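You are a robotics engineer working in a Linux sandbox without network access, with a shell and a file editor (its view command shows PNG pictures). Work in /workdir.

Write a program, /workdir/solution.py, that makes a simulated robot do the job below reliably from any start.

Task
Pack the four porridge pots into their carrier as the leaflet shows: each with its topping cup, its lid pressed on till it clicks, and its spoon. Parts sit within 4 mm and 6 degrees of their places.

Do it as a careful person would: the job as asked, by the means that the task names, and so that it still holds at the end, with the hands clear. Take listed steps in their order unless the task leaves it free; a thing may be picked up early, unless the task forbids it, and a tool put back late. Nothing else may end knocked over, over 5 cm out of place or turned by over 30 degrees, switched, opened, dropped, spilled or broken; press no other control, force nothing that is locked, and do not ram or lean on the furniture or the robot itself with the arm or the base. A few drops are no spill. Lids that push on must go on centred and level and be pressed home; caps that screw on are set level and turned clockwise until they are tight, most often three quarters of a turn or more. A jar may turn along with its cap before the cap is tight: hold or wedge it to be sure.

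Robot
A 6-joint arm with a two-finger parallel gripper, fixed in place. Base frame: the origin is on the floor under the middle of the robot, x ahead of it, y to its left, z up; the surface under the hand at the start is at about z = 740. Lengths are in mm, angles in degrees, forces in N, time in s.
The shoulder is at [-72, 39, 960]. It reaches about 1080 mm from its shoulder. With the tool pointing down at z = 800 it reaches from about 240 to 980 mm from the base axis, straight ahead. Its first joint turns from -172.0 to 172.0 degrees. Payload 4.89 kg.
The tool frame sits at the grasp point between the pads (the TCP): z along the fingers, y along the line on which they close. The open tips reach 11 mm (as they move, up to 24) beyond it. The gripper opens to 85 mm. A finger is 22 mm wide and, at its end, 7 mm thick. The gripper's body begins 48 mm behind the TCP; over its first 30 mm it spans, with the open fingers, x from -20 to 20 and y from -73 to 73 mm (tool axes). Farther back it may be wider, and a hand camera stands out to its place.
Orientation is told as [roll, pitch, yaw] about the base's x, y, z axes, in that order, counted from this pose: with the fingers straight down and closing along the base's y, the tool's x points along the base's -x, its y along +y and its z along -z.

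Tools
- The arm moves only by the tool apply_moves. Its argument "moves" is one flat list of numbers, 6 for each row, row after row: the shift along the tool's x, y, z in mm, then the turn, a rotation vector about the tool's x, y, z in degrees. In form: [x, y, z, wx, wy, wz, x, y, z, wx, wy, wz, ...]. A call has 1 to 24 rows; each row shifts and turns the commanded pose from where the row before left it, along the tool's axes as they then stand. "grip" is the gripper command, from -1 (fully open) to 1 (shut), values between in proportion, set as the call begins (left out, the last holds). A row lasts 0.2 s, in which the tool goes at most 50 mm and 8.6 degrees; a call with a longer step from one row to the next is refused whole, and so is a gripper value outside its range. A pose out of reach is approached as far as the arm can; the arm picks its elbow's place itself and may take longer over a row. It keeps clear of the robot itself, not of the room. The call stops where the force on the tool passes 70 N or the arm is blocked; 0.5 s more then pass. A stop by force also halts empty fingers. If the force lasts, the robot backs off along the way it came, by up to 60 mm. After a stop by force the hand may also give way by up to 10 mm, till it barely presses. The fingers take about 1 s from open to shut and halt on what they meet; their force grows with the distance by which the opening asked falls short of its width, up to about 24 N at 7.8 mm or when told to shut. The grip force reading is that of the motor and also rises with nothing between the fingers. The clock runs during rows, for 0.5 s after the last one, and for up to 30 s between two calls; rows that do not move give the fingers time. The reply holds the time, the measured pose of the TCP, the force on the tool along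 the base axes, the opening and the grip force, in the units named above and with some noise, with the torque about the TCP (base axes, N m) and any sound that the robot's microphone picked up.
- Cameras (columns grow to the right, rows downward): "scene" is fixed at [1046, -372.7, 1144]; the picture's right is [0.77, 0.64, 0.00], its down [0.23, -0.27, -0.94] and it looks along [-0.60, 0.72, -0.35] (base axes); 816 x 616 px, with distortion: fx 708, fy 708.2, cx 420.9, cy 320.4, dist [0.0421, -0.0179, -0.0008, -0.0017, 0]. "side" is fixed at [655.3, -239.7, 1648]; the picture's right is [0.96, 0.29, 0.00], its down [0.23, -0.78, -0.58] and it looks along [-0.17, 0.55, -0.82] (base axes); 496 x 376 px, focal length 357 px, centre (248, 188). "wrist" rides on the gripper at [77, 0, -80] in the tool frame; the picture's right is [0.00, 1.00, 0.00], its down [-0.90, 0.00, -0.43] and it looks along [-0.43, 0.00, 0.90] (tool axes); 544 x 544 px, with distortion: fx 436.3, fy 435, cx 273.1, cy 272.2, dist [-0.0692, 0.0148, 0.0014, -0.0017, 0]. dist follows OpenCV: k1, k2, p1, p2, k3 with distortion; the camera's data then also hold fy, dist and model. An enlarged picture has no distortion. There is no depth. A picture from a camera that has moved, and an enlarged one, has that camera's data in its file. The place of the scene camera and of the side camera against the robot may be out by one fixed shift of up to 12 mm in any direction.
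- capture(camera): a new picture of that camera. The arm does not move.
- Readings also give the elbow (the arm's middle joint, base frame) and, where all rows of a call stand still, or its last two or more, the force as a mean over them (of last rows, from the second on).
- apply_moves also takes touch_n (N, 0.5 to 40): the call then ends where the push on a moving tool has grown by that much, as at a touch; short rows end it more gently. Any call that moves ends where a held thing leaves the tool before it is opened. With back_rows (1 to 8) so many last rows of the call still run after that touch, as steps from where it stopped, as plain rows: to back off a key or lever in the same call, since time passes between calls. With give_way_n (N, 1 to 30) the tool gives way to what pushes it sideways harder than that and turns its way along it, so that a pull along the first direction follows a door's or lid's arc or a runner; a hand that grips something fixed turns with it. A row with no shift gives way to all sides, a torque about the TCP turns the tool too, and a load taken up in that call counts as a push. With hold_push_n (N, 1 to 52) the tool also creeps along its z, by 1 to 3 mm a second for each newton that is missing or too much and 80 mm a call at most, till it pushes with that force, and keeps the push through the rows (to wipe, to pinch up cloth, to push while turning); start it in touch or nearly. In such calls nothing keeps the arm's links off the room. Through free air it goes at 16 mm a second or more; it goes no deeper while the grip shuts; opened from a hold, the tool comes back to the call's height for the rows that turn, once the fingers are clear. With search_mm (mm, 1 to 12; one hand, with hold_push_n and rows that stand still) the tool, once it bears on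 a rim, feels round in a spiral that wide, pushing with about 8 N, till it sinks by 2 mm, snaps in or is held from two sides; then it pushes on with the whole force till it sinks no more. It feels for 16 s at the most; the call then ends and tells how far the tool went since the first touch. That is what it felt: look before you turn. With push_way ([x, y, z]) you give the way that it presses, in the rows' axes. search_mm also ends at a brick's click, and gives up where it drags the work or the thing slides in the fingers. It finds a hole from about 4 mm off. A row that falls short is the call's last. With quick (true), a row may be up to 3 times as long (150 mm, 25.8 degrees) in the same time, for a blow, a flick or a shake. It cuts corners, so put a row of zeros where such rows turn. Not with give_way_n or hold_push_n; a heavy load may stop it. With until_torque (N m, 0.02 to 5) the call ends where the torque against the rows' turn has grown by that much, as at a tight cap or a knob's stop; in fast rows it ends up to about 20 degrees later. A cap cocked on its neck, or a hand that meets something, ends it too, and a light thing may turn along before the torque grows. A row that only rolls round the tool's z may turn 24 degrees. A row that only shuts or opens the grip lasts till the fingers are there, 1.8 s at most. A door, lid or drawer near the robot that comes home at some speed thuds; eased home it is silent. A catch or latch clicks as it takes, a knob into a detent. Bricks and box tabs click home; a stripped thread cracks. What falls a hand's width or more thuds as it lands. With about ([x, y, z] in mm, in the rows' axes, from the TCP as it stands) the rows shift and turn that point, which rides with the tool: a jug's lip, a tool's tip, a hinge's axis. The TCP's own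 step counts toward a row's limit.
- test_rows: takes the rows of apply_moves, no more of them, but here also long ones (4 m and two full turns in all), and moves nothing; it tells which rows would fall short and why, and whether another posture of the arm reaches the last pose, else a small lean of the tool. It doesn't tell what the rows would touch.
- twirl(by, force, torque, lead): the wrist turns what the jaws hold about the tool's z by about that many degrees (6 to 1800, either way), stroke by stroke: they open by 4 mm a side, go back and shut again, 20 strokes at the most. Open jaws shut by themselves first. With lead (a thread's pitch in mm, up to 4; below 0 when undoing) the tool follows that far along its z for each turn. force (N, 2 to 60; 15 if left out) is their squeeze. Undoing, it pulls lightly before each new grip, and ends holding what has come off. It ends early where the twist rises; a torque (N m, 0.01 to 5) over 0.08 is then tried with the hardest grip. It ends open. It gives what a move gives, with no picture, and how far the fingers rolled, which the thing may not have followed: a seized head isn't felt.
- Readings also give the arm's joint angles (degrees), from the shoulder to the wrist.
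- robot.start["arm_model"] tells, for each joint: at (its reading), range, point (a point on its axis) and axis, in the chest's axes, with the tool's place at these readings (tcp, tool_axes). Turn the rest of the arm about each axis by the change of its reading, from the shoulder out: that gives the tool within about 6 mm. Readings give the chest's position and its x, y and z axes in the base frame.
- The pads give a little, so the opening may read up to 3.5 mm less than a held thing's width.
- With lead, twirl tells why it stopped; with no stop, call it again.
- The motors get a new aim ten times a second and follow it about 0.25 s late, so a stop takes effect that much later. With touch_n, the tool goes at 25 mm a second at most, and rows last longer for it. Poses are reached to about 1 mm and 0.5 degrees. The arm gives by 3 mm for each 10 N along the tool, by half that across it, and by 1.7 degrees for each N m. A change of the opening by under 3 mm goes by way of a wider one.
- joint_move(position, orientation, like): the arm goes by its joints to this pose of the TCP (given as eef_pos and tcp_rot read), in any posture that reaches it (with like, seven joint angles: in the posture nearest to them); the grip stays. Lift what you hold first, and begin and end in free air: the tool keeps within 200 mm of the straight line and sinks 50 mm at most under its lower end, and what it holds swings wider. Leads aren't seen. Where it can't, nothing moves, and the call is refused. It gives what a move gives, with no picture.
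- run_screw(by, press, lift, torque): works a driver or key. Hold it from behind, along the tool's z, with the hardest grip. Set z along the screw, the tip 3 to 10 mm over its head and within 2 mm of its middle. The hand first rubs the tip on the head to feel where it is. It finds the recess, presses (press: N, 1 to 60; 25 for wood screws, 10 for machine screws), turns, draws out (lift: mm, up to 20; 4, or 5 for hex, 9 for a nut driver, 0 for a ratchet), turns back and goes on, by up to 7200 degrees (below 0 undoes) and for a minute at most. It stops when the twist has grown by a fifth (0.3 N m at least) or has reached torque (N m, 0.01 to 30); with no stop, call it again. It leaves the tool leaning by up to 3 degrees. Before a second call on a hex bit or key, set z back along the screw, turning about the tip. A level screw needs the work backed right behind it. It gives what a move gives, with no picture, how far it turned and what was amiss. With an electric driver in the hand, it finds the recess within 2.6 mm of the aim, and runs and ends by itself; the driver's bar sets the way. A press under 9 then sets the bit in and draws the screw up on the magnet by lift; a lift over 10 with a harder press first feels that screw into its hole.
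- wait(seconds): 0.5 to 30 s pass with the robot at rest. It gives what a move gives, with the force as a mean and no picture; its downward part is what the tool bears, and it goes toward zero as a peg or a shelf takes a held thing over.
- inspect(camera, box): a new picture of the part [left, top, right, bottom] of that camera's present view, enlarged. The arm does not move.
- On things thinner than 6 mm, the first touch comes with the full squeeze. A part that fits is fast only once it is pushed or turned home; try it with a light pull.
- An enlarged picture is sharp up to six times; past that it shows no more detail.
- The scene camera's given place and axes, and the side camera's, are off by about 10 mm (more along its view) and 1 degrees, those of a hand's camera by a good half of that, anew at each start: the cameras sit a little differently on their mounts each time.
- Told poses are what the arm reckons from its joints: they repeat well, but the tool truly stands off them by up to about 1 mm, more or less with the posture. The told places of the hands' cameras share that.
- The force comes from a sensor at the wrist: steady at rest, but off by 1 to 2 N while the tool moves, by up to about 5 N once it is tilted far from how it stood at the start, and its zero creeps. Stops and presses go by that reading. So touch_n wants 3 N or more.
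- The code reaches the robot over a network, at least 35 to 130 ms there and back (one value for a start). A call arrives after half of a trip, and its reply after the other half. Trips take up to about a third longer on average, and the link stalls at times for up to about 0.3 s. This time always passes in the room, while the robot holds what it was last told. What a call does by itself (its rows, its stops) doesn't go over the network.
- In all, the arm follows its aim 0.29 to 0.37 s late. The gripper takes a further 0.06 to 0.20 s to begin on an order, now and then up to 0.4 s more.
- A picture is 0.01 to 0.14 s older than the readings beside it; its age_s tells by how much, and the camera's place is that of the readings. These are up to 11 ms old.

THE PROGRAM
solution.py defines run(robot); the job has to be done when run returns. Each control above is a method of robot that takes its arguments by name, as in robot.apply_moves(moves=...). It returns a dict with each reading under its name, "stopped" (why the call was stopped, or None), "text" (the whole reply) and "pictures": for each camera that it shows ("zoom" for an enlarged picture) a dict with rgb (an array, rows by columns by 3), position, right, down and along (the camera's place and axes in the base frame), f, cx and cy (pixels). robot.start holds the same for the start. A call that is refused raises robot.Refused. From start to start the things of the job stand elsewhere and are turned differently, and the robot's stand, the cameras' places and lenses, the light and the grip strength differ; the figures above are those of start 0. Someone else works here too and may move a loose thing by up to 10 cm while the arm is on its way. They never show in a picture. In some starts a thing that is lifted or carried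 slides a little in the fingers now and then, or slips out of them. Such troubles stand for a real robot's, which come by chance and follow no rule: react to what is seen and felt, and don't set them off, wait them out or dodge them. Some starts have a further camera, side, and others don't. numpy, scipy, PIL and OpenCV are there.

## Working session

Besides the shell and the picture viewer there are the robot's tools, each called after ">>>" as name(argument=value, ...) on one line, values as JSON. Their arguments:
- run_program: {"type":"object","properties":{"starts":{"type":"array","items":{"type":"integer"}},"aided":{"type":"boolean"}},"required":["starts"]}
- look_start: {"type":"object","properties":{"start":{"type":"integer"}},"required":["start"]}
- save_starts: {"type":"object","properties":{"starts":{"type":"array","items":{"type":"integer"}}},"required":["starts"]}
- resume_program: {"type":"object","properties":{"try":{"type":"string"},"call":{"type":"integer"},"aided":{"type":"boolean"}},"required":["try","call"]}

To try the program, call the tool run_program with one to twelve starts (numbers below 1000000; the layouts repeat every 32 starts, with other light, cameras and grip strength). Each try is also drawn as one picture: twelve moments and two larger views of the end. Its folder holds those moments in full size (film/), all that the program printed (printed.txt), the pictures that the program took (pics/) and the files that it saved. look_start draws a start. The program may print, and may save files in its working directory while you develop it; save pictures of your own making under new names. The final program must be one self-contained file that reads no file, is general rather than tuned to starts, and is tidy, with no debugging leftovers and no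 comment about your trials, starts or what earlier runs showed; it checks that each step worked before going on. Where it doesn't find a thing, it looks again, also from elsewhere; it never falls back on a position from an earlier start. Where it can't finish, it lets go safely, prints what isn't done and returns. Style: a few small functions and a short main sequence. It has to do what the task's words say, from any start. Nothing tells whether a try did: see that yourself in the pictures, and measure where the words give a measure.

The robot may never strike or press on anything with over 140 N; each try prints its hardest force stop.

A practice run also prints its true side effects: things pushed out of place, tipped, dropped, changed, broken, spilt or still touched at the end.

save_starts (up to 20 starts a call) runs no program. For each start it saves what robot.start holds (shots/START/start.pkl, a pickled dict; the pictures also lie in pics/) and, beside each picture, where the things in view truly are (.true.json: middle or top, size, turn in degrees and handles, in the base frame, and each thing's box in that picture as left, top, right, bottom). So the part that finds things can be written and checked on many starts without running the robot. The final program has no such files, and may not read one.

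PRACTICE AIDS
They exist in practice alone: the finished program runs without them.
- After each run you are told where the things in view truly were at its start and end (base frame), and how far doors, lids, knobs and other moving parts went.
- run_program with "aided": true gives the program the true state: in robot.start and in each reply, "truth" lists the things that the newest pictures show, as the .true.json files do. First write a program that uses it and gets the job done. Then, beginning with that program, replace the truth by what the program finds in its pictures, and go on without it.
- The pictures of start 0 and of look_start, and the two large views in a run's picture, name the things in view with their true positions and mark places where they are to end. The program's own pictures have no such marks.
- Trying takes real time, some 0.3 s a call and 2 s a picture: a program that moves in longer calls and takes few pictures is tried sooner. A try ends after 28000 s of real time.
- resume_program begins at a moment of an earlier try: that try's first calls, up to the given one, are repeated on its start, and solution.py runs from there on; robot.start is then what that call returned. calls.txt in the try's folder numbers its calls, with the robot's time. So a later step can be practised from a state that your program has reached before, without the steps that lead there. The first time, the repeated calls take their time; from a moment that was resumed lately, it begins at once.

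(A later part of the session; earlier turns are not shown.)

```bash
cd /workdir && cat src/a_vision.py
```

```text
"""Pack four porridge pots, each with topping cup, lid and spoon, into their carrier.

Everything is located by fitting the parts' outlines to pictures from the wrist camera.
Poses are 4 x 4 matrices in the base frame; lengths are in mm, angles in degrees.
"""
from contextlib import suppress
from dataclasses import dataclass, replace
from itertools import cycle, product

import cv2
import numpy as np
from scipy.ndimage import gaussian_filter1d
from scipy.spatial.transform import Rotation

TABLE, TRAY_TOP = 740.0, 750.0
X, Y, Z = np.eye(3)


# ---------------------------------------------------------------- geometry

def unit(v):
    return v / np.maximum(np.linalg.norm(v, axis=-1, keepdims=True), 1e-9)


def shift(offset):
    pose = np.eye(4)
    pose[:3, 3] = offset
    return pose


def turn(rotvec):
    pose = np.eye(4)
    pose[:3, :3] = Rotation.from_rotvec(rotvec, degrees=True).as_matrix()
    return pose


def apply(pose, points):
    return points @ pose[:3, :3].T + pose[:3, 3]


def inverse(pose):
    return np.linalg.inv(pose)


def heading(v):
    return np.degrees(np.arctan2(v[1], v[0]))


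def angle(a, b):
    return np.degrees(np.arccos(np.clip(unit(a) @ unit(b), -1, 1)))


def line(a, b, count):
    """Points on a segment, each followed by its tangent."""
    a, b = np.array(a, float), np.array(b, float)
    points = a + (np.arange(count)[:, None] + 0.5) / count * (b - a)
    return np.hstack([points, np.tile(b - a, (count, 1))])


def ellipse(centre, u, v, count):
    t = np.linspace(0, 2 * np.pi, count, endpoint=False)[:, None]
    return np.hstack([centre + np.cos(t) * u + np.sin(t) * v, np.cos(t) * v - np.sin(t) * u])


def rectangle(centre, u, v, counts):
    corners = [centre - u - v, centre + u - v, centre + u + v, centre - u + v]
    return np.vstack([line(corners[k - 1], corners[k], counts[(k + 1) % 2]) for k in range(4)])


def box_corners(low, high):
    return np.stack(np.meshgrid(*zip(low, high)), -1).reshape(-1, 3).astype(float)


# ---------------------------------------------------------------- shapes
# A shape tells its edges as seen from an eye, and what fills a point of its own frame:
# 0 air, 1 material of the part's colour, 2 other material.

class Round:
    """A solid of revolution about z: an outer profile of (z, radius), a bore of (radius, from z, to z),
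    the rings that show as edges, a band of the wall in another colour, and the material of its filling."""

    def __init__(self, name, profile, bore, rings, band=(0, 0), filling=1):
        self.name, self.bore, self.band, self.filling = name, bore, band, filling
        self.zs, self.rs = np.array(profile, float).T
        self.height = self.zs[-1]
        self.centre = Z * self.height / 2
        self.rings = np.vstack([ellipse(Z * z, X * r, Y * r, 44) for z, r in rings])
        levels = np.r_[self.zs, np.arange(8, self.height, 8)]
        self.hull = np.vstack([ellipse(Z * z, X * r, Y * r, 16)[:, :3]
                               for z, r in zip(levels, np.interp(levels, self.zs, self.rs))])

    def solid(self, p):
        return np.hypot(p[..., 0], p[..., 1]) < np.interp(p[..., 2], self.zs, self.rs, 0, 0)

    def material(self, p):
        radius, low, high = self.bore
        z, r = p[..., 2], np.hypot(p[..., 0], p[..., 1])
        wall = np.where((z > self.band[0]) & (z < self.band[1]), 2, 1)
        inside = np.where(z > high, 1, np.where(z > low, 0, np.where(z > low - 2, self.filling, wall)))
        return self.solid(p) * np.where(r < radius, inside, wall)

    def edges(self, eye):
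        found = [self.rings]
        for z0, z1, r0, r1 in zip(self.zs, self.zs[1:], self.rs, self.rs[1:]):
            grazing = (r0 + (r1 - r0) * (eye[2] - z0) / (z1 - z0)) / np.hypot(*eye[:2])
            if z1 - z0 > 5 and abs(grazing) < 1:
                for a in np.arctan2(eye[1], eye[0]) + np.arccos(grazing) * np.array([-1, 1]):
                    out = np.array([np.cos(a), np.sin(a), 0])
                    found.append(line(out * r0 + Z * z0, out * r1 + Z * z1, int((z1 - z0) / 3.5)))
        return np.vstack(found)


class Outlined:
    """A shape whose edges are the same from every side."""

    def edges(self, eye):
        return self.outline

    def material(self, p):
        return self.solid(p) * 2


class Spoon(Outlined):
    """Stands on the chamfered end of its handle, wide along x, with the bowl's hollow facing -y."""
    name, height, centre = "spoon", 109.0, Z * 54.5
    outline = np.vstack(
        [line((x, y, 3), (x, y, 74), 20) for x in (-5, 5) for y in (-2, 2)]
        + [line((x, -2, 3), (x, 2, 3), 12) for x in (-5, 5)] + [rectangle(Z * 0.0, X * 3.3, Y * 2, (8, 2))]
        + [ellipse(np.array([0, y, 91]), X * 12.5 * k, Z * 18 * k, n)
           for y, k, n in ((-2.2, 1, 36), (-1.2, 1, 36), (3.3, 0.5, 24), (4.1, 0.15, 8))])
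    hull = outline[::2, :3]

    def solid(self, p):
        x, y, z = np.moveaxis(p, -1, 0)
        bowl = np.hypot(x / 12.5, (z - 91) / 18)
        handle = (abs(x) < np.minimum(3.3 + 0.57 * z, 5)) & (abs(y) < 2) & (z > 0) & (z < 76)
        return handle | ((bowl < 1) & (y > -2.2) & (y < np.interp(bowl, (0.15, 0.5, 1), (4.1, 3.3, -1.2))))

    material = solid


class Block(Outlined):
    """A box that stands on its origin, with the outlines of the openings in its top."""

    def __init__(self, name, half_x, half_y, height, *openings):
        self.name, self.centre, self.half = name, Z * height / 2, np.array([half_x, half_y, height / 2])
        self.hull = box_corners(self.centre - self.half, self.centre + self.half)
        counts = (int(half_x / 6) + 4, int(half_y / 6) + 4)
        self.outline = np.vstack([rectangle(Z * height, X * half_x, Y * half_y, counts), *openings])

    def solid(self, p):
        return (abs(p - self.centre) < self.half - Z * 0.2).all(-1)


class Leaflet(Outlined):
    """An A3 card that faces -y and leans back; its marks are the four lids in the drawing from above."""
    name, up = "leaflet", np.array([0, 0.479, 0.878])
    centre = up * 153
    marks = up * 76 + np.outer([76, 109.4, 142.9, 176.3], X)
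    hull = np.vstack([line(X * -210, (-210, 146, 268), 30)[:, :3], line(X * 210, (210, 146, 268), 30)[:, :3],
                      box_corners((-210, 0, 0), (210, 150, 5))])

    def __init__(self):
        self.outline = np.vstack([ellipse(mark, X * 12.6, self.up * 12.6, 16) for mark in self.marks]
                                 + [rectangle(self.centre, X * 210, self.up * 148.5, (30, 20))])

    def solid(self, p):
        x, y, z = np.moveaxis(p, -1, 0)
        return (abs(x) < 210) & (z > 4) & (z < 265) & (abs(y - z * self.up[1] / self.up[2] - 5.5) < 5)


POT = Round("pot", [(0, 24), (3, 26.15), (74.9, 26.15), (75, 28.9), (78, 28.9), (78.1, 26), (85, 26)], (23.9, 45, 99),
            [(0, 24), (3, 26.15), (35, 26.25), (60.2, 26.25), (75, 28.9), (78, 28.9), (85, 26), (85, 23.9)], (35, 60.2), 2)
CUP_PROFILE = [(0, 19), (17.9, 22.8), (18, 26), (28, 26)]
CUP_RINGS = [(0, 19), (18, 26), (28, 26), (28, 24.35)]
CUP = Round("cup", CUP_PROFILE, (24.35, 22, 99), CUP_RINGS)
PLAIN_CUP = Round("cup", CUP_PROFILE, (24.35, 28, 99), CUP_RINGS, (-1, 99))
LID = Round("lid", [(0, 29.45), (19.3, 29.45)], (27.5, -1, 17), [(0, 29.45), (0, 27.5), (19.3, 29.45)])
SPOON, LEAFLET = Spoon(), Leaflet()
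HOLES = np.array([[x, 14.0, 33.0] for x in (-117, -39, 39, 117)])
SLOTS = HOLES - Y * 52
CARRIER = Block("carrier", 160, 52, 33, *(ellipse(hole, X * 26.9, Y * 26.9, 36) for hole in HOLES),
                *(rectangle(slot, X * 5.9, Y * 2.75, (6, 4)) for slot in SLOTS))
HOLDER = Block("holder", 13.75, 8.75, 20, rectangle(Z * 20, X * 6.25, Y * 3.1, (16, 8)))
TRAY = Block("tray", 117.7, 150, 10)


@dataclass(eq=False)
class Thing:
    shape: object
    colour: str = None
    pose: np.ndarray = None

    @property
    def middle(self):
        return apply(self.pose, self.shape.centre)

    @property
    def hull(self):
        return apply(self.pose, self.shape.hull)

    @property
    def tilt(self):
        return angle(self.pose[:3, 2], Z)

    @property
    def standing_spoon(self):
        return self.shape is SPOON and self.tilt < 20

    def at(self, pose):
        return Thing(self.shape, self.colour, pose)

    def __str__(self):
        return f"{self.colour} {self.shape.name}"


def tip_length(opening):
    """How far the fingertips reach beyond the TCP."""
    return np.interp(opening, (0, 10, 30, 52, 60, 70, 85), (24.3, 24.5, 23.6, 20.6, 19.1, 16.4, 11))


def finger_boxes(opening):
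    """Tip, finger and knuckle of either finger, as opposite corners in the tool frame."""
    tip, half = tip_length(opening), opening / 2
    return [((-x, side * half, tip - back), (x, side * (half + y), tip - front))
            for side in (-1, 1) for x, y, front, back in ((11, 8, 0, 7), (11, 14, 7, 38), (19, 31, 38, 62))]


# ---------------------------------------------------------------- pictures

# Ranges of hue (degrees) and saturation once the picture is white-balanced.
COLOURS = {"red": (-7, 12, 0.40, 2), "yellow": (36.5, 64, 0.47, 2), "green": (72, 175, 0.24, 2),
           "blue": (200, 245, 0.30, 2), "raspberry": (-45, -6, 0.22, 2), "hazelnut": (10, 28, 0.54, 2),
           "banana": (37.5, 64, 0.14, 0.5), "wood": (18, 40, 0.24, 0.7)}


def white_balance(images):
    """The colour of the trays and walls, which are the commonest pale things."""
    pixels = np.vstack([rgb[::5, ::5].reshape(-1, 3) for rgb in images]).astype(np.float32)
    top = pixels.max(1)
    pixels = pixels[(pixels.min(1) > 0.7 * top) & (top > 90) & (top < 250)]
    tints = pixels / pixels.mean(1, keepdims=True)
    tint = np.median(tints, 0)
    for _ in range(3):
        tint = np.median(tints[np.argsort(abs(tints - tint).max(1))[:len(tints) // 2]], 0)
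    return tint


def sample(image, uv):
    flat = np.clip(uv, -9, 9999).reshape(len(uv), -1, 2).astype(np.float32)
    values = cv2.remap(image, flat, None, cv2.INTER_LINEAR, borderMode=cv2.BORDER_CONSTANT)
    return values.reshape(uv.shape[:-1] + image.shape[2:])


class Lens:
    """What all pictures of one camera share: its colour cast and the error of its told place."""

    def __init__(self, tint):
        self.tint, self.error = tint, np.eye(4)


class View:
    def __init__(self, picture, lens, hand=None, opening=None):
        self.rgb, self.lens, self.hand, self.opening = picture["rgb"], lens, hand, opening
        self.told = shift(picture["position"])
        self.told[:3, :3] = Rotation.from_matrix(np.c_[picture["right"], picture["down"], picture["along"]]).as_matrix()
        self.focal = np.array([picture["f"], picture.get("fy", picture["f"])])
        self.principal = np.array([picture["cx"], picture["cy"]])
        self.dist = np.array(picture.get("dist", np.zeros(5)), float)
        self.tones = cv2.GaussianBlur(np.log(self.rgb.astype(np.float32) + 30), (0, 0), 0.6)
        self.masks = {}
        self.cover_fingers()

    def cover_fingers(self):
        self.free = np.zeros(self.rgb.shape[:2], np.float32)
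        self.free[3:-3, 3:-3] = 1
        for low, high in finger_boxes(self.opening) if self.hand is not None else ():
            self.blank(self.free, apply(self.hand, box_corners(low, high)))

    @property
    def pose(self):
        return self.told @ self.lens.error

    @property
    def eye(self):
        return self.pose[:3, 3]

    def project(self, points):
        local = apply(inverse(self.pose), points)
        x, y = np.moveaxis(np.clip(local[..., :2] / np.maximum(local[..., 2:], 1), -2, 2), -1, 0)
        k1, k2, p1, p2, k3 = self.dist
        r2 = x * x + y * y
        radial = 1 + r2 * (k1 + r2 * (k2 + r2 * k3))
        bent = [x * radial + 2 * p1 * x * y + p2 * (r2 + 2 * x * x), y * radial + 2 * p2 * x * y + p1 * (r2 + 2 * y * y)]
        return np.stack(bent, -1) * self.focal + self.principal

    def on_plane(self, uv, z):
        """Where the rays of these pixels meet the level z."""
        flat = ((np.reshape(uv, (-1, 1, 2)) - self.principal) / self.focal).astype(float)
        rays = np.c_[cv2.undistortPoints(flat, np.eye(3), self.dist)[:, 0], np.ones(len(flat))] @ self.pose[:3, :3].T
        return self.eye + rays * (z - self.eye[2]) / np.minimum(rays[:, 2:], -1e-3)

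    def pixel_size(self, points):
        return (points - self.eye) @ self.pose[:3, 2] / self.focal[0]

    def grain(self, points):
        """The step in which edges are sought: a pixel, but never finer than the shapes are known."""
        return np.hypot(self.pixel_size(points), 0.35)

    def sees(self, points):
        return sample(self.free, self.project(points)) > 0.9

    def blank(self, image, points):
        cv2.fillConvexPoly(image, cv2.convexHull(self.project(points).round().astype(np.int32)), 0)

    def mask(self, colour):
        """For each pixel, from 0 to 1, how well it has this colour."""
        if colour not in self.masks:
            balanced = cv2.GaussianBlur(self.rgb / self.lens.tint, (0, 0), 0.9).astype(np.float32)
            hue, saturation, value = cv2.split(cv2.cvtColor(balanced, cv2.COLOR_RGB2HSV))
            hue, light = (hue + 60) % 360 - 60, value / np.median(value)
            if colour == "slot":
                margin = (0.55 - value / (1 + cv2.morphologyEx(value, cv2.MORPH_CLOSE, np.ones((25, 25))))) / 0.1
            elif colour == "chocolate":
                margin = np.minimum(np.log(0.38 / (light + 0.01)) / 0.7, (0.62 - saturation) / 0.16)
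            else:
                h0, h1, s0, s1 = COLOURS[colour]
                margin = np.minimum.reduce([(hue - h0) / 3, (h1 - hue) / 3, (saturation - s0) / 0.08,
                                            (s1 - saturation) / 0.08, (light - 0.15) / 0.1])
            self.masks[colour] = (np.clip(margin + 0.5, 0, 1) * 255).astype(np.uint8)
        return self.masks[colour]

    def blobs(self, colour, z, smallest, largest, free=None):
        """Middles, on the level z, of the patches of a colour with an area in this range (mm2)."""
        mask = (self.mask(colour) > 127) & ((self.free if free is None else free) > 0)
        _, _, stats, middles = cv2.connectedComponentsWithStats(mask.astype(np.uint8))
        places = self.on_plane(middles[1:], z) if len(middles) > 1 else np.zeros((0, 3))
        areas = stats[1:, cv2.CC_STAT_AREA] * self.pixel_size(places) ** 2
        return places[(areas > smallest) & (areas < largest) & (stats[1:, cv2.CC_STAT_AREA] > 5)]


# ---------------------------------------------------------------- outline fitting

RAY_STEPS = np.r_[np.arange(-90, -4, 1.6), np.arange(-4, 4, 0.4), np.arange(4, 70, 1.6)].astype(np.float32)


def hidden(points, eye, others):
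    """Which of the points lie behind one of the other things."""
    rays, covered = unit(eye - points), np.zeros(len(points), bool)
    for other in others:
        radius = np.linalg.norm(other.shape.hull - other.shape.centre, axis=1).max()
        nearest = ((other.middle - points) * rays).sum(1)
        near = (np.linalg.norm(points + rays * nearest[:, None] - other.middle, axis=1) < radius) & (nearest > -radius)
        if near.any():
            steps = np.maximum(nearest[near, None] + np.linspace(-radius, radius, 40), 2)
            path = points[near, None] + steps[..., None] * rays[near, None]
            covered[near] |= other.shape.solid(apply(inverse(other.pose), path)).any(1)
    return covered


def contour(thing, view, others=()):
    """The thing's visible edge points in its own frame, their normals across the line of sight, and their
    polarity: whether the thing's colour ends there, going along the normal."""
    eye = apply(inverse(thing.pose), view.eye)
    edges = thing.shape.edges(eye)
    edges = edges[view.sees(apply(thing.pose, edges[:, :3]))]
    if len(edges):
        edges = edges[~hidden(apply(thing.pose, edges[:, :3]), view.eye, others)]
    points, rays = edges[:, :3], unit(edges[:, :3] - eye)
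    normals = unit(np.cross(edges[:, 3:], rays))
    depth, painted = [], []
    for side in (-0.45, 0.45):
        path = (points + side * normals)[:, None].astype(np.float32) + rays[:, None].astype(np.float32) * RAY_STEPS[:, None]
        material = thing.shape.material(path)
        first = (material > 0).argmax(1)
        hit = material[np.arange(len(points)), first]
        depth.append(np.where(hit > 0, RAY_STEPS[first], np.inf))
        painted.append(hit == 1)
    seen = np.maximum(*depth) > -0.9
    normals[painted[1]] *= -1
    return points[seen], normals[seen], (painted[0] != painted[1])[seen]


def match_edges(view, colour, points, normals, polarity, reach):
    """For each point the way (in grains) along its normal to the best edge within reach, and that edge's quality.
    The thing's colour counts as going on under a sheen, up to the first edge."""
    steps = np.arange(-reach - 9, reach + 3.1, 0.5)
    uv = view.project(points[:, None] + (normals * view.grain(points)[:, None])[:, None] * steps[:, None])
    slope = np.linalg.norm(gaussian_filter1d(sample(view.tones, uv), 1.2, axis=1, order=1), axis=2)
    quality = slope / (slope + 0.015)
    if polarity.any():
        member, crossed = sample(view.mask(colour), uv) / 255.0, np.cumsum(np.clip(slope - 0.012, 0, 0.1), 1) / 0.15
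        carried = np.maximum.accumulate(member * np.exp(crossed), 1) / np.exp(crossed)
        drop = np.roll(carried, 4, 1) - np.roll(carried, -5, 1)
        quality = quality * np.where(polarity[:, None], np.clip(0.15 + 1.3 * drop, 0, 1), 1)
    peak = (slope >= np.roll(slope, 1, 1)) & (slope >= np.roll(slope, -1, 1)) & (abs(steps) <= reach)
    quality = quality * peak * (sample(view.free, uv) > 0.9)
    best = (quality * np.exp(-0.5 * (steps / reach) ** 2)).argmax(1).clip(1, len(steps) - 2)
    rows = np.arange(len(points))
    before, top, after = (slope[rows, best + k] for k in (-1, 0, 1))
    between = np.clip((before - after) / np.minimum(before - 2 * top + after, -1e-9) / 2, -0.5, 0.5)
    return steps[best] + between * 0.5, quality[rows, best]


def fit(thing, views, spread, reaches=(10, 6, 4, 2.5, 2), others=(), calibrate=False):
    """Move the thing's pose till its edges lie on those in the views; tells the share that then does.
    spread is the pose's uncertainty: shifts along and turns about its own axes. With calibrate
    the error of the camera's told place is fitted too. The last unknown is how far the colour bleeds."""
    stiffness = np.r_[spread, [10, 10, 15, 1, 1, 1] if calibrate else [], 0.6] ** -2.0
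    centre, moved, support = thing.shape.centre, np.zeros(len(stiffness)), 0.0
    for stage, reach in enumerate(reaches):
        if stage % 2 == 0:
            contours = [(view, *contour(thing, view, others)) for view in views]
        matches = []
        for view, points, normals, polarity in contours:
            use = polarity | (reach < 5) | (not polarity.any())
            if use.sum() >= 8:
                placed, turned = apply(thing.pose, points[use]), normals[use] @ thing.pose[:3, :3].T
                row = [normals[use], np.radians(np.cross(points[use] - centre, normals[use]))]
                if calibrate:
                    row += [-v @ view.pose[:3, :3] for v in (turned, np.radians(np.cross(placed - view.eye, turned)))]
                matches.append((np.c_[np.hstack(row) / view.grain(placed)[:, None], polarity[use]], np.where(polarity[use], 1, 0.3),
                                *match_edges(view, thing.colour, placed, turned, polarity[use], reach)))
        if not matches:
            return 0.0
        rows, telling, ways, quality = map(np.concatenate, zip(*matches))
        step = np.zeros(len(stiffness))
        for scale in (0.6, 0.3, 0.2, 0.2):
            weighted = rows.T * (2 * quality / reach) ** 2 / (1 + ((ways - rows @ step) / (scale * reach)) ** 2)
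            step = np.linalg.solve(weighted @ rows + np.diag(stiffness), weighted @ ways - stiffness * moved)
        moved[:-1] += step[:-1]
        thing.pose = thing.pose @ shift(centre + step[:3]) @ turn(step[3:6]) @ shift(-centre)
        if calibrate:
            views[0].lens.error = views[0].lens.error @ shift(step[6:9]) @ turn(step[9:12])
        good = np.minimum(quality * 1.5, 1) * np.exp(-0.5 * ((ways - rows @ step) / 0.9) ** 2)
        support = good @ telling / (telling.sum() + 10)
    return support
```

```bash
cd /workdir && cat src/b_find.py
```

```text
# ---------------------------------------------------------------- finding things

DAYS = [("red", "hazelnut"), ("yellow", "chocolate"), ("green", "raspberry"), ("blue", "banana")]
LEVEL = (15, 15, 0.01, 0.01, 0.01, 15)
LOOSE = (6, 6, 6, 15, 15, 20)


def rows_of_four(marks, found):
    """Level poses that bring at least three of four marks onto the places found for each."""
    spacing, poses = np.linalg.norm(marks[1] - marks[0]), []
    for k in range(3):
        for a, b in product(found[k], found[k + 1]):
            if abs(np.linalg.norm(b - a) / spacing - 1) < 0.15:
                pose = shift((a + b) / 2) @ turn(Z * heading(b - a)) @ shift(-marks[k:k + 2].mean(0))
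                hits = sum((np.linalg.norm(places - mark, axis=1) < spacing / 5).any()
                           for places, mark in zip(found, apply(pose, marks)))
                if hits >= 3 and not any(np.allclose(apply(pose, marks), apply(p, marks), atol=6) for p in poses):
                    poses.append(pose)
    return poses


def find_marked(shape, marks, colours, views, spread=LEVEL, riders=(), others=(), least=0.62):
    """The pose of the carrier or the leaflet, from its row of four marks, or None.
    riders are things that stand in it, with their poses in its frame."""
    best = None
    for view in views:
        found = [view.blobs(colour, TABLE + marks[0, 2], 20, 150 if colour == "slot" else 1500) for colour in colours]
        for pose in rows_of_four(marks, found):
            thing, hiding = Thing(shape, None, pose), [*others, *(rider.at(pose @ rider.pose) for rider in riders)]
            fit(thing, [view], spread, (12, 8, 6, 4), hiding)
            support = fit(thing, views, spread, (6, 4, 3, 2), hiding)
            if support > least:
                best, least = thing.pose, support
    return best


def sight_carrier(view):
    """The carrier's pose in one view of a camera whose place is still in doubt."""
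    return find_marked(CARRIER, SLOTS, ["slot"] * 4, [view], (15, 15, 20, 1, 1, 6), least=0.68)


def calibrate(carrier, views):
    """Find the camera's true place on the hand and the carrier's pose; tells how well they then agree."""
    sightings = [(view, pose) for view in views if (pose := sight_carrier(view)) is not None]
    if len(sightings) < 2:
        return 0.0
    rows = np.vstack([np.c_[view.pose[:3, :3], -X, -Y] for view, _ in sightings])
    found = np.linalg.lstsq(rows, np.concatenate([Z * TABLE - pose[:3, 3] for _, pose in sightings]), rcond=0.05)[0]
    views[0].lens.error = views[0].lens.error @ shift(found[:3])
    carrier.pose = shift([*found[3:], TABLE]) @ turn(Z * heading(sightings[-1][1][:3, 0]))
    for reaches in ((12, 8, 6, 4), (4, 3, 2, 2)):
        for view in views:
            view.cover_fingers()
        support = fit(carrier, views, LEVEL, reaches, calibrate=True)
    return support


def find_trays(spoons, views, others):
    """The holders in which the spoons stand, and the trays that have them on their left or right."""
    found = []
    for spoon in spoons:
        if spoon.pose is not None and spoon.standing_spoon:
            foot = shift(spoon.pose[:3, 3]) @ turn(Z * heading(spoon.pose[:3, 0]))
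            trays = [Thing(TRAY, None, foot @ shift([side, 128, -10])) for side in (-50, 50)]
            supports = [fit(tray, views, LEVEL, (14, 10, 6, 4, 3), others) for tray in trays]
            found += [Thing(HOLDER, None, foot)] + [trays[np.argmax(supports)]] * int(max(supports) > 0.5)
    return found


def tipped(tilts, count, spins=(0,)):
    """Attitudes with these tilts, each in so many directions."""
    return [turn(Z * yaw) @ turn(Y * tilt) @ turn(Z * spin)
            for tilt, spin, yaw in product(tilts, spins, np.arange(count) * 360 / count)]


def attitudes(shape):
    """Groups of ways in which a part may rest, the likeliest first."""
    if shape is SPOON:
        return [tipped([0], 12), tipped([90], 36, (90, -90)), tipped([45, 68, 112, 135], 24, (90, -90))]
    if shape is POT:
        return [tipped([0], 1), tipped([14, 27], 8), tipped([90], 24), tipped([50, 75, 105], 16) + tipped([180], 1)]
    return [tipped([0], 1), tipped([14, 27], 8), tipped([50, 72, 90], 16) + tipped([180], 1)]


def rested(thing, place):
    """The thing's pose, turned as it is, with its middle over the place and its lowest point on it."""
    return shift(place - np.r_[thing.middle[:2], thing.hull[:, 2].min()]) @ thing.pose


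def freedom(part):
    """A spoon can only stand in a holder or a slot; anything else may rest at a slant."""
    return (6, 6, 0.01, 2.5, 2.5, 15) if part.standing_spoon else LOOSE


def colour_patches(part, views, others, level):
    """Places on a level where the views show the part's colour, other than on things that are known."""
    spots = []
    for view in views:
        free = view.free.copy()
        for other in others:
            if other.colour == part.colour or other.shape is LEAFLET:
                view.blank(free, other.hull)
        spots += list(view.blobs(part.colour, level + min(10 + part.shape.centre[2], 45), 90, 7000, free))
    spots, places = np.reshape(spots, (-1, 3)), []
    spots = spots[np.hypot(spots[:, 0], spots[:, 1]) < 1250]
    while len(spots) and len(places) < 24:
        near = np.linalg.norm(spots[:, None] - spots, axis=2) < 35
        cluster = near[near.sum(1).argmax()]
        places.append(np.r_[spots[cluster, :2].mean(0), level])
        spots = spots[~cluster]
    return places


def best_shift(thing, views, others):
    """Slide the thing to where its outline best parts its colour from the rest; tells how well."""
    lifts = [10] if thing.standing_spoon else [0, 10]
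    shifts = np.array(list(product(range(-45, 46, 3), range(-45, 46, 3), lifts)), float)
    total, count = np.zeros(len(shifts)), 25
    for view in views:
        points, normals, polarity = contour(thing, view, others)
        keep = np.flatnonzero(polarity)[::2]
        moves = view.project(thing.middle + shifts) - view.project(thing.middle)
        for offset, sign in ((-1.7, 1), (3.5, -1)) if len(keep) else ():
            uv = view.project(apply(thing.pose, points[keep] + offset * normals[keep]))
            total += sample(view.mask(thing.colour), uv + moves[:, None]).sum(1) / 255 * sign
        count += len(keep)
    thing.pose = shift(shifts[total.argmax()]) @ thing.pose
    return total.max() / count


def best_views(place, views):
    """The four views that show most of the room around the place from nearest."""
    around = place + np.array(list(product((-35, 0, 35), repeat=3)))
    shown = [(view.sees(around).mean(), view) for view in views]
    shown.sort(key=lambda pair: -pair[0] ** 2 / np.linalg.norm(pair[1].eye - place))
    return [view for share, view in shown[:4] if share > 0.25]


def plausible(thing, others):
    """Whether the thing rests on something and doesn't share its room with another part."""
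    tops = [other.hull[:, 2].max() for other in others if np.linalg.norm((other.middle - thing.middle)[:2]) < 170]
    return TABLE - 7 < thing.hull[:, 2].min() < max([TRAY_TOP, *tops]) + 10 and not any(
        other.shape.name == thing.shape.name and np.linalg.norm(other.middle - thing.middle) < 15 for other in others)


def settle(part, eye):
    """Slide the part along the line of sight, where its place is least sure, till it rests on the table or a tray."""
    low, sight = part.hull[:, 2].min(), unit(part.middle - eye)
    gap = min((TABLE - low, TRAY_TOP - low), key=abs)
    if abs(gap) < 4.5 and sight[2] < -0.5:
        part.pose = shift(sight * gap / sight[2]) @ part.pose


def find_part(part, views, others):
    """The part's pose wherever the views show it, on the table or on top of the carrier and its pots; or None."""
    carrier, best, least = next(other for other in others if other.shape is CARRIER), None, 0.42
    for level, group in product((TABLE, TABLE + 33, TABLE + 70, TABLE + 98), attitudes(part.shape)):
        guesses = []
        for place in colour_patches(part, views, others, level):
            near = [other for other in others if np.linalg.norm(other.middle - place) < 250]
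            for attitude in group if level == TABLE or carrier in near else ():
                guess = part.at(rested(part.at(attitude), place))
                guesses.append((best_shift(guess, best_views(guess.middle, views)[:3], near), guess))
        for _, guess in sorted(guesses, key=lambda scored: -scored[0])[:4]:
            chosen = best_views(guess.middle, views)
            fit(guess, chosen, freedom(guess), (8, 6, 6, 5), others)
            holder = [Thing(HOLDER, None, guess.pose)] if guess.standing_spoon else []
            support = fit(guess, chosen, freedom(guess), (5, 4, 3, 2), others + holder)
            if support > least and plausible(guess, others):
                best, least = guess.pose, support + 0.03
        if least > (0.55 if part.shape is SPOON else 0.65):
            break
    return best
```

```bash
cd /workdir && cat src/c_plan.py
```

```text
# ---------------------------------------------------------------- reach and room

BASE = np.array([60.0, 0.0, 960.0])
DOWN = turn(Y * 180)
CELL, SPAN = 2.0, 1300.0
MARGINS = np.array([0, 2, 4, 8, 14, 22, 34, 48, 62, 76])
ROOMY = 14


def posture(hands):
    """For tool poses: the first and last joints' angles, the arm's stretch, and the middles of the wrist's housings."""
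    x, y, z, tcp = np.moveaxis(hands[..., :3, :], -1, 0)
    outer = tcp - 242 * z
    east, north = (outer - BASE)[..., 0], (outer - BASE)[..., 1]
    swing = np.arctan2(north, east) - np.arcsin(np.minimum(134 / np.hypot(east, north), 1))
    across = np.stack([-np.sin(swing), np.cos(swing), 0 * swing], -1)
    link = unit(np.cross(z, across))
    inner = outer - 100 * link
    roll = np.degrees(np.arctan2((link * y).sum(-1), -(link * x).sum(-1)))
    stretch = np.linalg.norm(inner - 134 * across - BASE, axis=-1)
    return np.degrees(swing), roll, stretch, np.stack([outer, inner, inner - 65 * across, inner - 130 * across], -2)


def reachable(hands, limit=808):
    """Within the joints' ranges, and not so high and near on the left that the arm would meet the robot's body."""
    swing, roll, stretch, housings = posture(hands)
    x, y, z = np.moveaxis(housings[..., 0, :] - BASE, -1, 0)
    return (abs(roll) < 168) & (stretch < limit) & (np.hypot(x, y) > np.where(swing > 30, 245 + z / 2, 280))


def hand_points(*openings):
    """Points that fill the hand at these openings, each with its radius, in the tool frame."""
    def filled(low, high, step, radius):
        axes = [np.linspace(a, b, int(abs(b - a) / step) + 2) for a, b in zip(low, high)]
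        return [(*point, radius) for point in product(*axes)]
    points = [(0, 0, z, 46) for z in (-120, -160, -200)]
    for low, high in (((-16, -69, -75), (16, 69, -52)), ((66, -14, -121), (98, 14, -80)), ((-54, -13, -116), (-34, 13, -70))):
        points += filled(low, high, 20, 8)
    for opening in openings:
        for low, high in finger_boxes(opening):
            points += filled(low, high, 15, 0)
    return np.array(points)


def cells(points):
    return ((points[..., :2] + SPAN) / CELL).round().astype(np.int32).clip(0, int(2 * SPAN / CELL) - 1)


def level_ground(height):
    return np.full((int(2 * SPAN / CELL),) * 2, height, np.int16)


def paint(heights, points, height):
    outline = cv2.convexHull(cells(points))
    x, y, w, h = cv2.boundingRect(outline)
    inside = cv2.fillConvexPoly(np.zeros((h, w), np.uint8), outline - (x, y), 1) > 0
    window = heights[y:y + h, x:x + w]
    window[inside] = np.maximum(window[inside], round(height))


def map_ground(views):
    """Heights of the bare room: the table, and walls beyond all the wood that was seen."""
    ticks = np.arange(-SPAN, SPAN, 8.0)
    grid = np.stack([*np.meshgrid(ticks, ticks), np.full((len(ticks),) * 2, TABLE)], -1)
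    wood = [ellipse(BASE, X * 300, Y * 300, 12)[:, :3]]
    for view in views:
        patch = cv2.erode((view.mask("wood") > 127).astype(np.uint8), np.ones((7, 7)))
        _, labels, stats, _ = cv2.connectedComponentsWithStats(patch)
        wide = np.r_[0, stats[1:, cv2.CC_STAT_AREA] > 8000].astype(np.float32)[labels]
        wood.append(grid[view.sees(grid) & (view.pixel_size(grid) > 0.2) & (sample(wide, view.project(grid)) > 0.9)])
    return cv2.fillConvexPoly(level_ground(3000), cv2.convexHull(cells(np.vstack(wood))), TABLE)


class Obstacles:
    """The highest thing within each of the margins around every spot of the table."""

    def __init__(self, ground, things):
        heights = ground.copy()
        for thing in things:
            hull = thing.hull
            for level in np.arange(hull[:, 2].max(), hull[:, 2].min(), -6):
                paint(heights, hull[hull[:, 2] > level - 7], level)
        layers = [heights]
        for k in range(1, int(MARGINS[-1] / CELL) + 1):
            heights = cv2.dilate(heights, cv2.getStructuringElement(cv2.MORPH_CROSS if k % 2 else cv2.MORPH_RECT, (3, 3)))
            if k * CELL in MARGINS:
                layers.append(heights)
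        self.layers = np.stack(layers, -1)

    def under(self, points):
        column, row = np.moveaxis(cells(points), -1, 0)
        return self.layers[row, column]

    def clearance(self, hands, points, gap=1.0):
        """For each tool pose, how far the points and the wrist keep sideways from all that they don't clear by the gap."""
        placed = np.concatenate([points[:, :3] @ hands[:, :3, :3].transpose(0, 2, 1) + hands[:, None, :3, 3], posture(hands)[3]], 1)
        radii = np.r_[points[:, 3], [60] * 4]
        free = ((placed[..., 2] - radii - gap)[..., None] > self.under(placed)).sum(-1)
        return np.minimum((np.r_[-1, MARGINS][free] - radii).min(-1), ROOMY)


def sweep(start, goal, bow=0.0):
    """Tool poses on the way to the goal, bowed toward the base. The hand turns the way its last joint allows,
    and its lean changes evenly, so that what it holds stays upright."""
    def split(hand):
        x, y, z, w = Rotation.from_matrix((hand @ DOWN)[:3, :3]).as_quat()
        yaw, (swing, roll) = np.degrees(2 * np.arctan2(z, w)), posture(hand)[:2]
        lean = Rotation.from_matrix((turn(Z * -yaw) @ hand @ DOWN)[:3, :3]).as_rotvec(degrees=True)
        return np.r_[hand[:3, 3], lean, yaw + 360 * round((swing - roll - yaw) / 360)]
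    a, b = split(start), split(goal)
    inward = unit((BASE - (a + b)[:3] / 2) * (1, 1, 0)) * bow
    count = int(max((np.linalg.norm(b[:3] - a[:3]) + 4 * bow) / 20, np.linalg.norm(b[3:] - a[3:]) / 3.5)) + 1
    steps = [(a + t * (b - a), 4 * t * (1 - t)) for t in np.linspace(0, 1, count + 1)]
    return np.array([shift(s[:3] + inward * bulge) @ turn(Z * s[6]) @ turn(s[3:6]) @ DOWN for s, bulge in steps])


def route(start, goal, obstacles, points):
    """The lowest roomy way: up, across and down, as a list of tool poses; None if there is no free one."""
    best, most = None, 1
    for rise, bow in sorted(product((0, 25, 50, 80, 120, 170, 240), (0, 80, 180)), key=sum):
        level = min(start[2, 3], goal[2, 3]) + rise
        across = sweep(*(shift(Z * max(level - end[2, 3], 0)) @ end for end in (start, goal)), bow)
        room = obstacles.clearance(across, points, 18).min() if reachable(across[1:], 812).all() else -1
        if room > most:
            best, most = across, room
        if room >= ROOMY:
            break
    return None if best is None else [*sweep(start, best[0])[2::2], best[0], *best[::2], best[-1], *sweep(best[-1], goal)[::2], goal]


def parking_spots(obstacles, among, near):
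    """Free, flat spots among the things, at an easy reach and not far from a place."""
    area = cv2.convexHull(np.array([thing.middle[:2] for thing in among], np.float32))
    spots = np.array([(x, y, 0) for x, y in product(np.arange(-1000.0, 1000, 20), repeat=2)
                      if cv2.pointPolygonTest(area, (x, y), False) > 0]).reshape(-1, 3)
    heights = obstacles.under(spots)
    spots[:, 2] = heights[:, 0]
    lowest = cv2.erode(obstacles.layers[..., 0], np.ones((45, 45)))[tuple(cells(spots).T[::-1])]
    room = MARGINS[(heights <= spots[:, 2:]).sum(1) - 1] * (lowest == spots[:, 2]) * (spots[:, 2] <= TRAY_TOP)
    order = np.argsort(np.linalg.norm(spots - near, axis=1) / 20 - room + abs(np.hypot(*(spots - BASE)[:, :2].T) - 600) / 8)
    chosen = []
    for spot in spots[order][room[order] >= 48]:
        if all(np.linalg.norm(spot - other) > 80 for other in chosen):
            chosen.append(spot)
    return chosen[:7]


# ---------------------------------------------------------------- grasps

APPROACH = 80


@dataclass
class Grasp:
    """A way to hold a part: the tool's pose in the part's frame, the width held, the opening around the part,
    a cost for being less sure than others, and whether the part can be packed with it."""
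    tool: np.ndarray
    width: float
    opening: float
    cost: float
    final: bool


def grasps(shape):
    def family(point, beyond, width, opening, leans, cost=0, spins=(0,)):
        """The fingers close on the point and reach so far beyond it, leaning from the part's axis."""
        return [Grasp(shift(point) @ turn(Z * spin) @ turn(Y * lean * side) @ DOWN @ shift(Z * (beyond - tip_length(width))),
                      width, opening, cost + min(lean, 45) / 2, lean < 40)
                for lean in leans for side in {1, -1 if lean % 180 else 1} for spin in spins]
    slight, steep = (0, 12, 24, 35), (45, 60, 90, 120, 135, 180)
    if shape is POT:
        return family(Z * 76.5, 15, 57.3, 72, slight) + family(Z * 44, 14, 52, 72, steep[:5], 10)
    if shape is LID:
        return family(Z * 12, 7, 58.3, 72, slight[:3]) + family(Z * 13, 3, 58.3, 72, slight, 15) + family(Z * 8, 0, 58.3, 72, steep, 20)
    if shape is not SPOON:
        return family(Z * 23, 3, 52, 68, slight) + family(Z * 23, 0, 52, 68, steep[:3], 20) + family(Z * 19, -5, 52, 68, steep[3:], 20)
    found = family((0, 0.9, 91), 10, 6.5, 28, slight[:3], spins=(0, 180))
    for lean, (corner, cost) in product((45, 60, 90, 120), ((7, 0), (1, 10), (0, 25))):
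        beyond = (corner - 11 * abs(np.cos(np.radians(lean)))) / np.sin(np.radians(lean))
        found += family(Z * 56, beyond, 10, 26, [lean], cost, (90, 270))
    return found


def grasp_costs(shape, pose, obstacles, current, placing=False):
    """For each grasp of the shape at this pose: the least cost, and the spin of the shape that has it."""
    spins = np.array([turn(Z * spin) for spin in (range(0, 360, 10) if isinstance(shape, Round) else [0])])
    found = []
    for grasp in grasps(shape):
        hands = pose @ spins @ grasp.tool
        slant = np.degrees(np.arccos(np.clip(-hands[:, 2, 2], -1, 1)))
        stations = [hands, hands @ shift(Z * -35), hands @ shift(Z * -APPROACH), shift(Z * 45) @ hands]
        usable = (slant < 66) & np.all([reachable(h) for h in (*stations, shift(Z * 90) @ hands)], 0)
        costs = np.full(len(hands), np.inf)
        if usable.any() and (grasp.final or not placing):
            points = hand_points(grasp.width, grasp.width + 8 if placing else grasp.opening)
            room = np.min([obstacles.clearance(h[usable], points) for h in stations], 0)
            _, roll, stretch, _ = posture(hands[usable])
            costs[usable] = (np.where(room < 0, np.inf, 80 / (1 + np.maximum(room, 0) / 2)) + slant[usable] / 5
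                             + abs(roll - posture(current)[1]) / 60 + np.maximum(abs(roll) - 140, 0) / 3
                             + np.maximum(stretch - 780, 0) / 2 + grasp.cost / 2)
        found.append((costs.min(), spins[costs.argmin()]))
    return [np.array(column) for column in zip(*found)]


def next_step(takes, puts):
    """Which place and grasp come next on the cheapest way to the first of the places, with new grips at up to
    three others; None if there is no such way. takes holds each grasp's cost now, puts its cost at each place."""
    onward = np.r_[0, np.full(len(puts) - 1, np.inf)][:, None]
    for _ in range(3):
        onward[1:, 0] = (puts[1:] + (puts + onward).min(0)).min(1) + 100
    totals = takes + puts + onward
    return np.unravel_index(totals.argmin(), totals.shape) if totals.min() < np.inf else None
```

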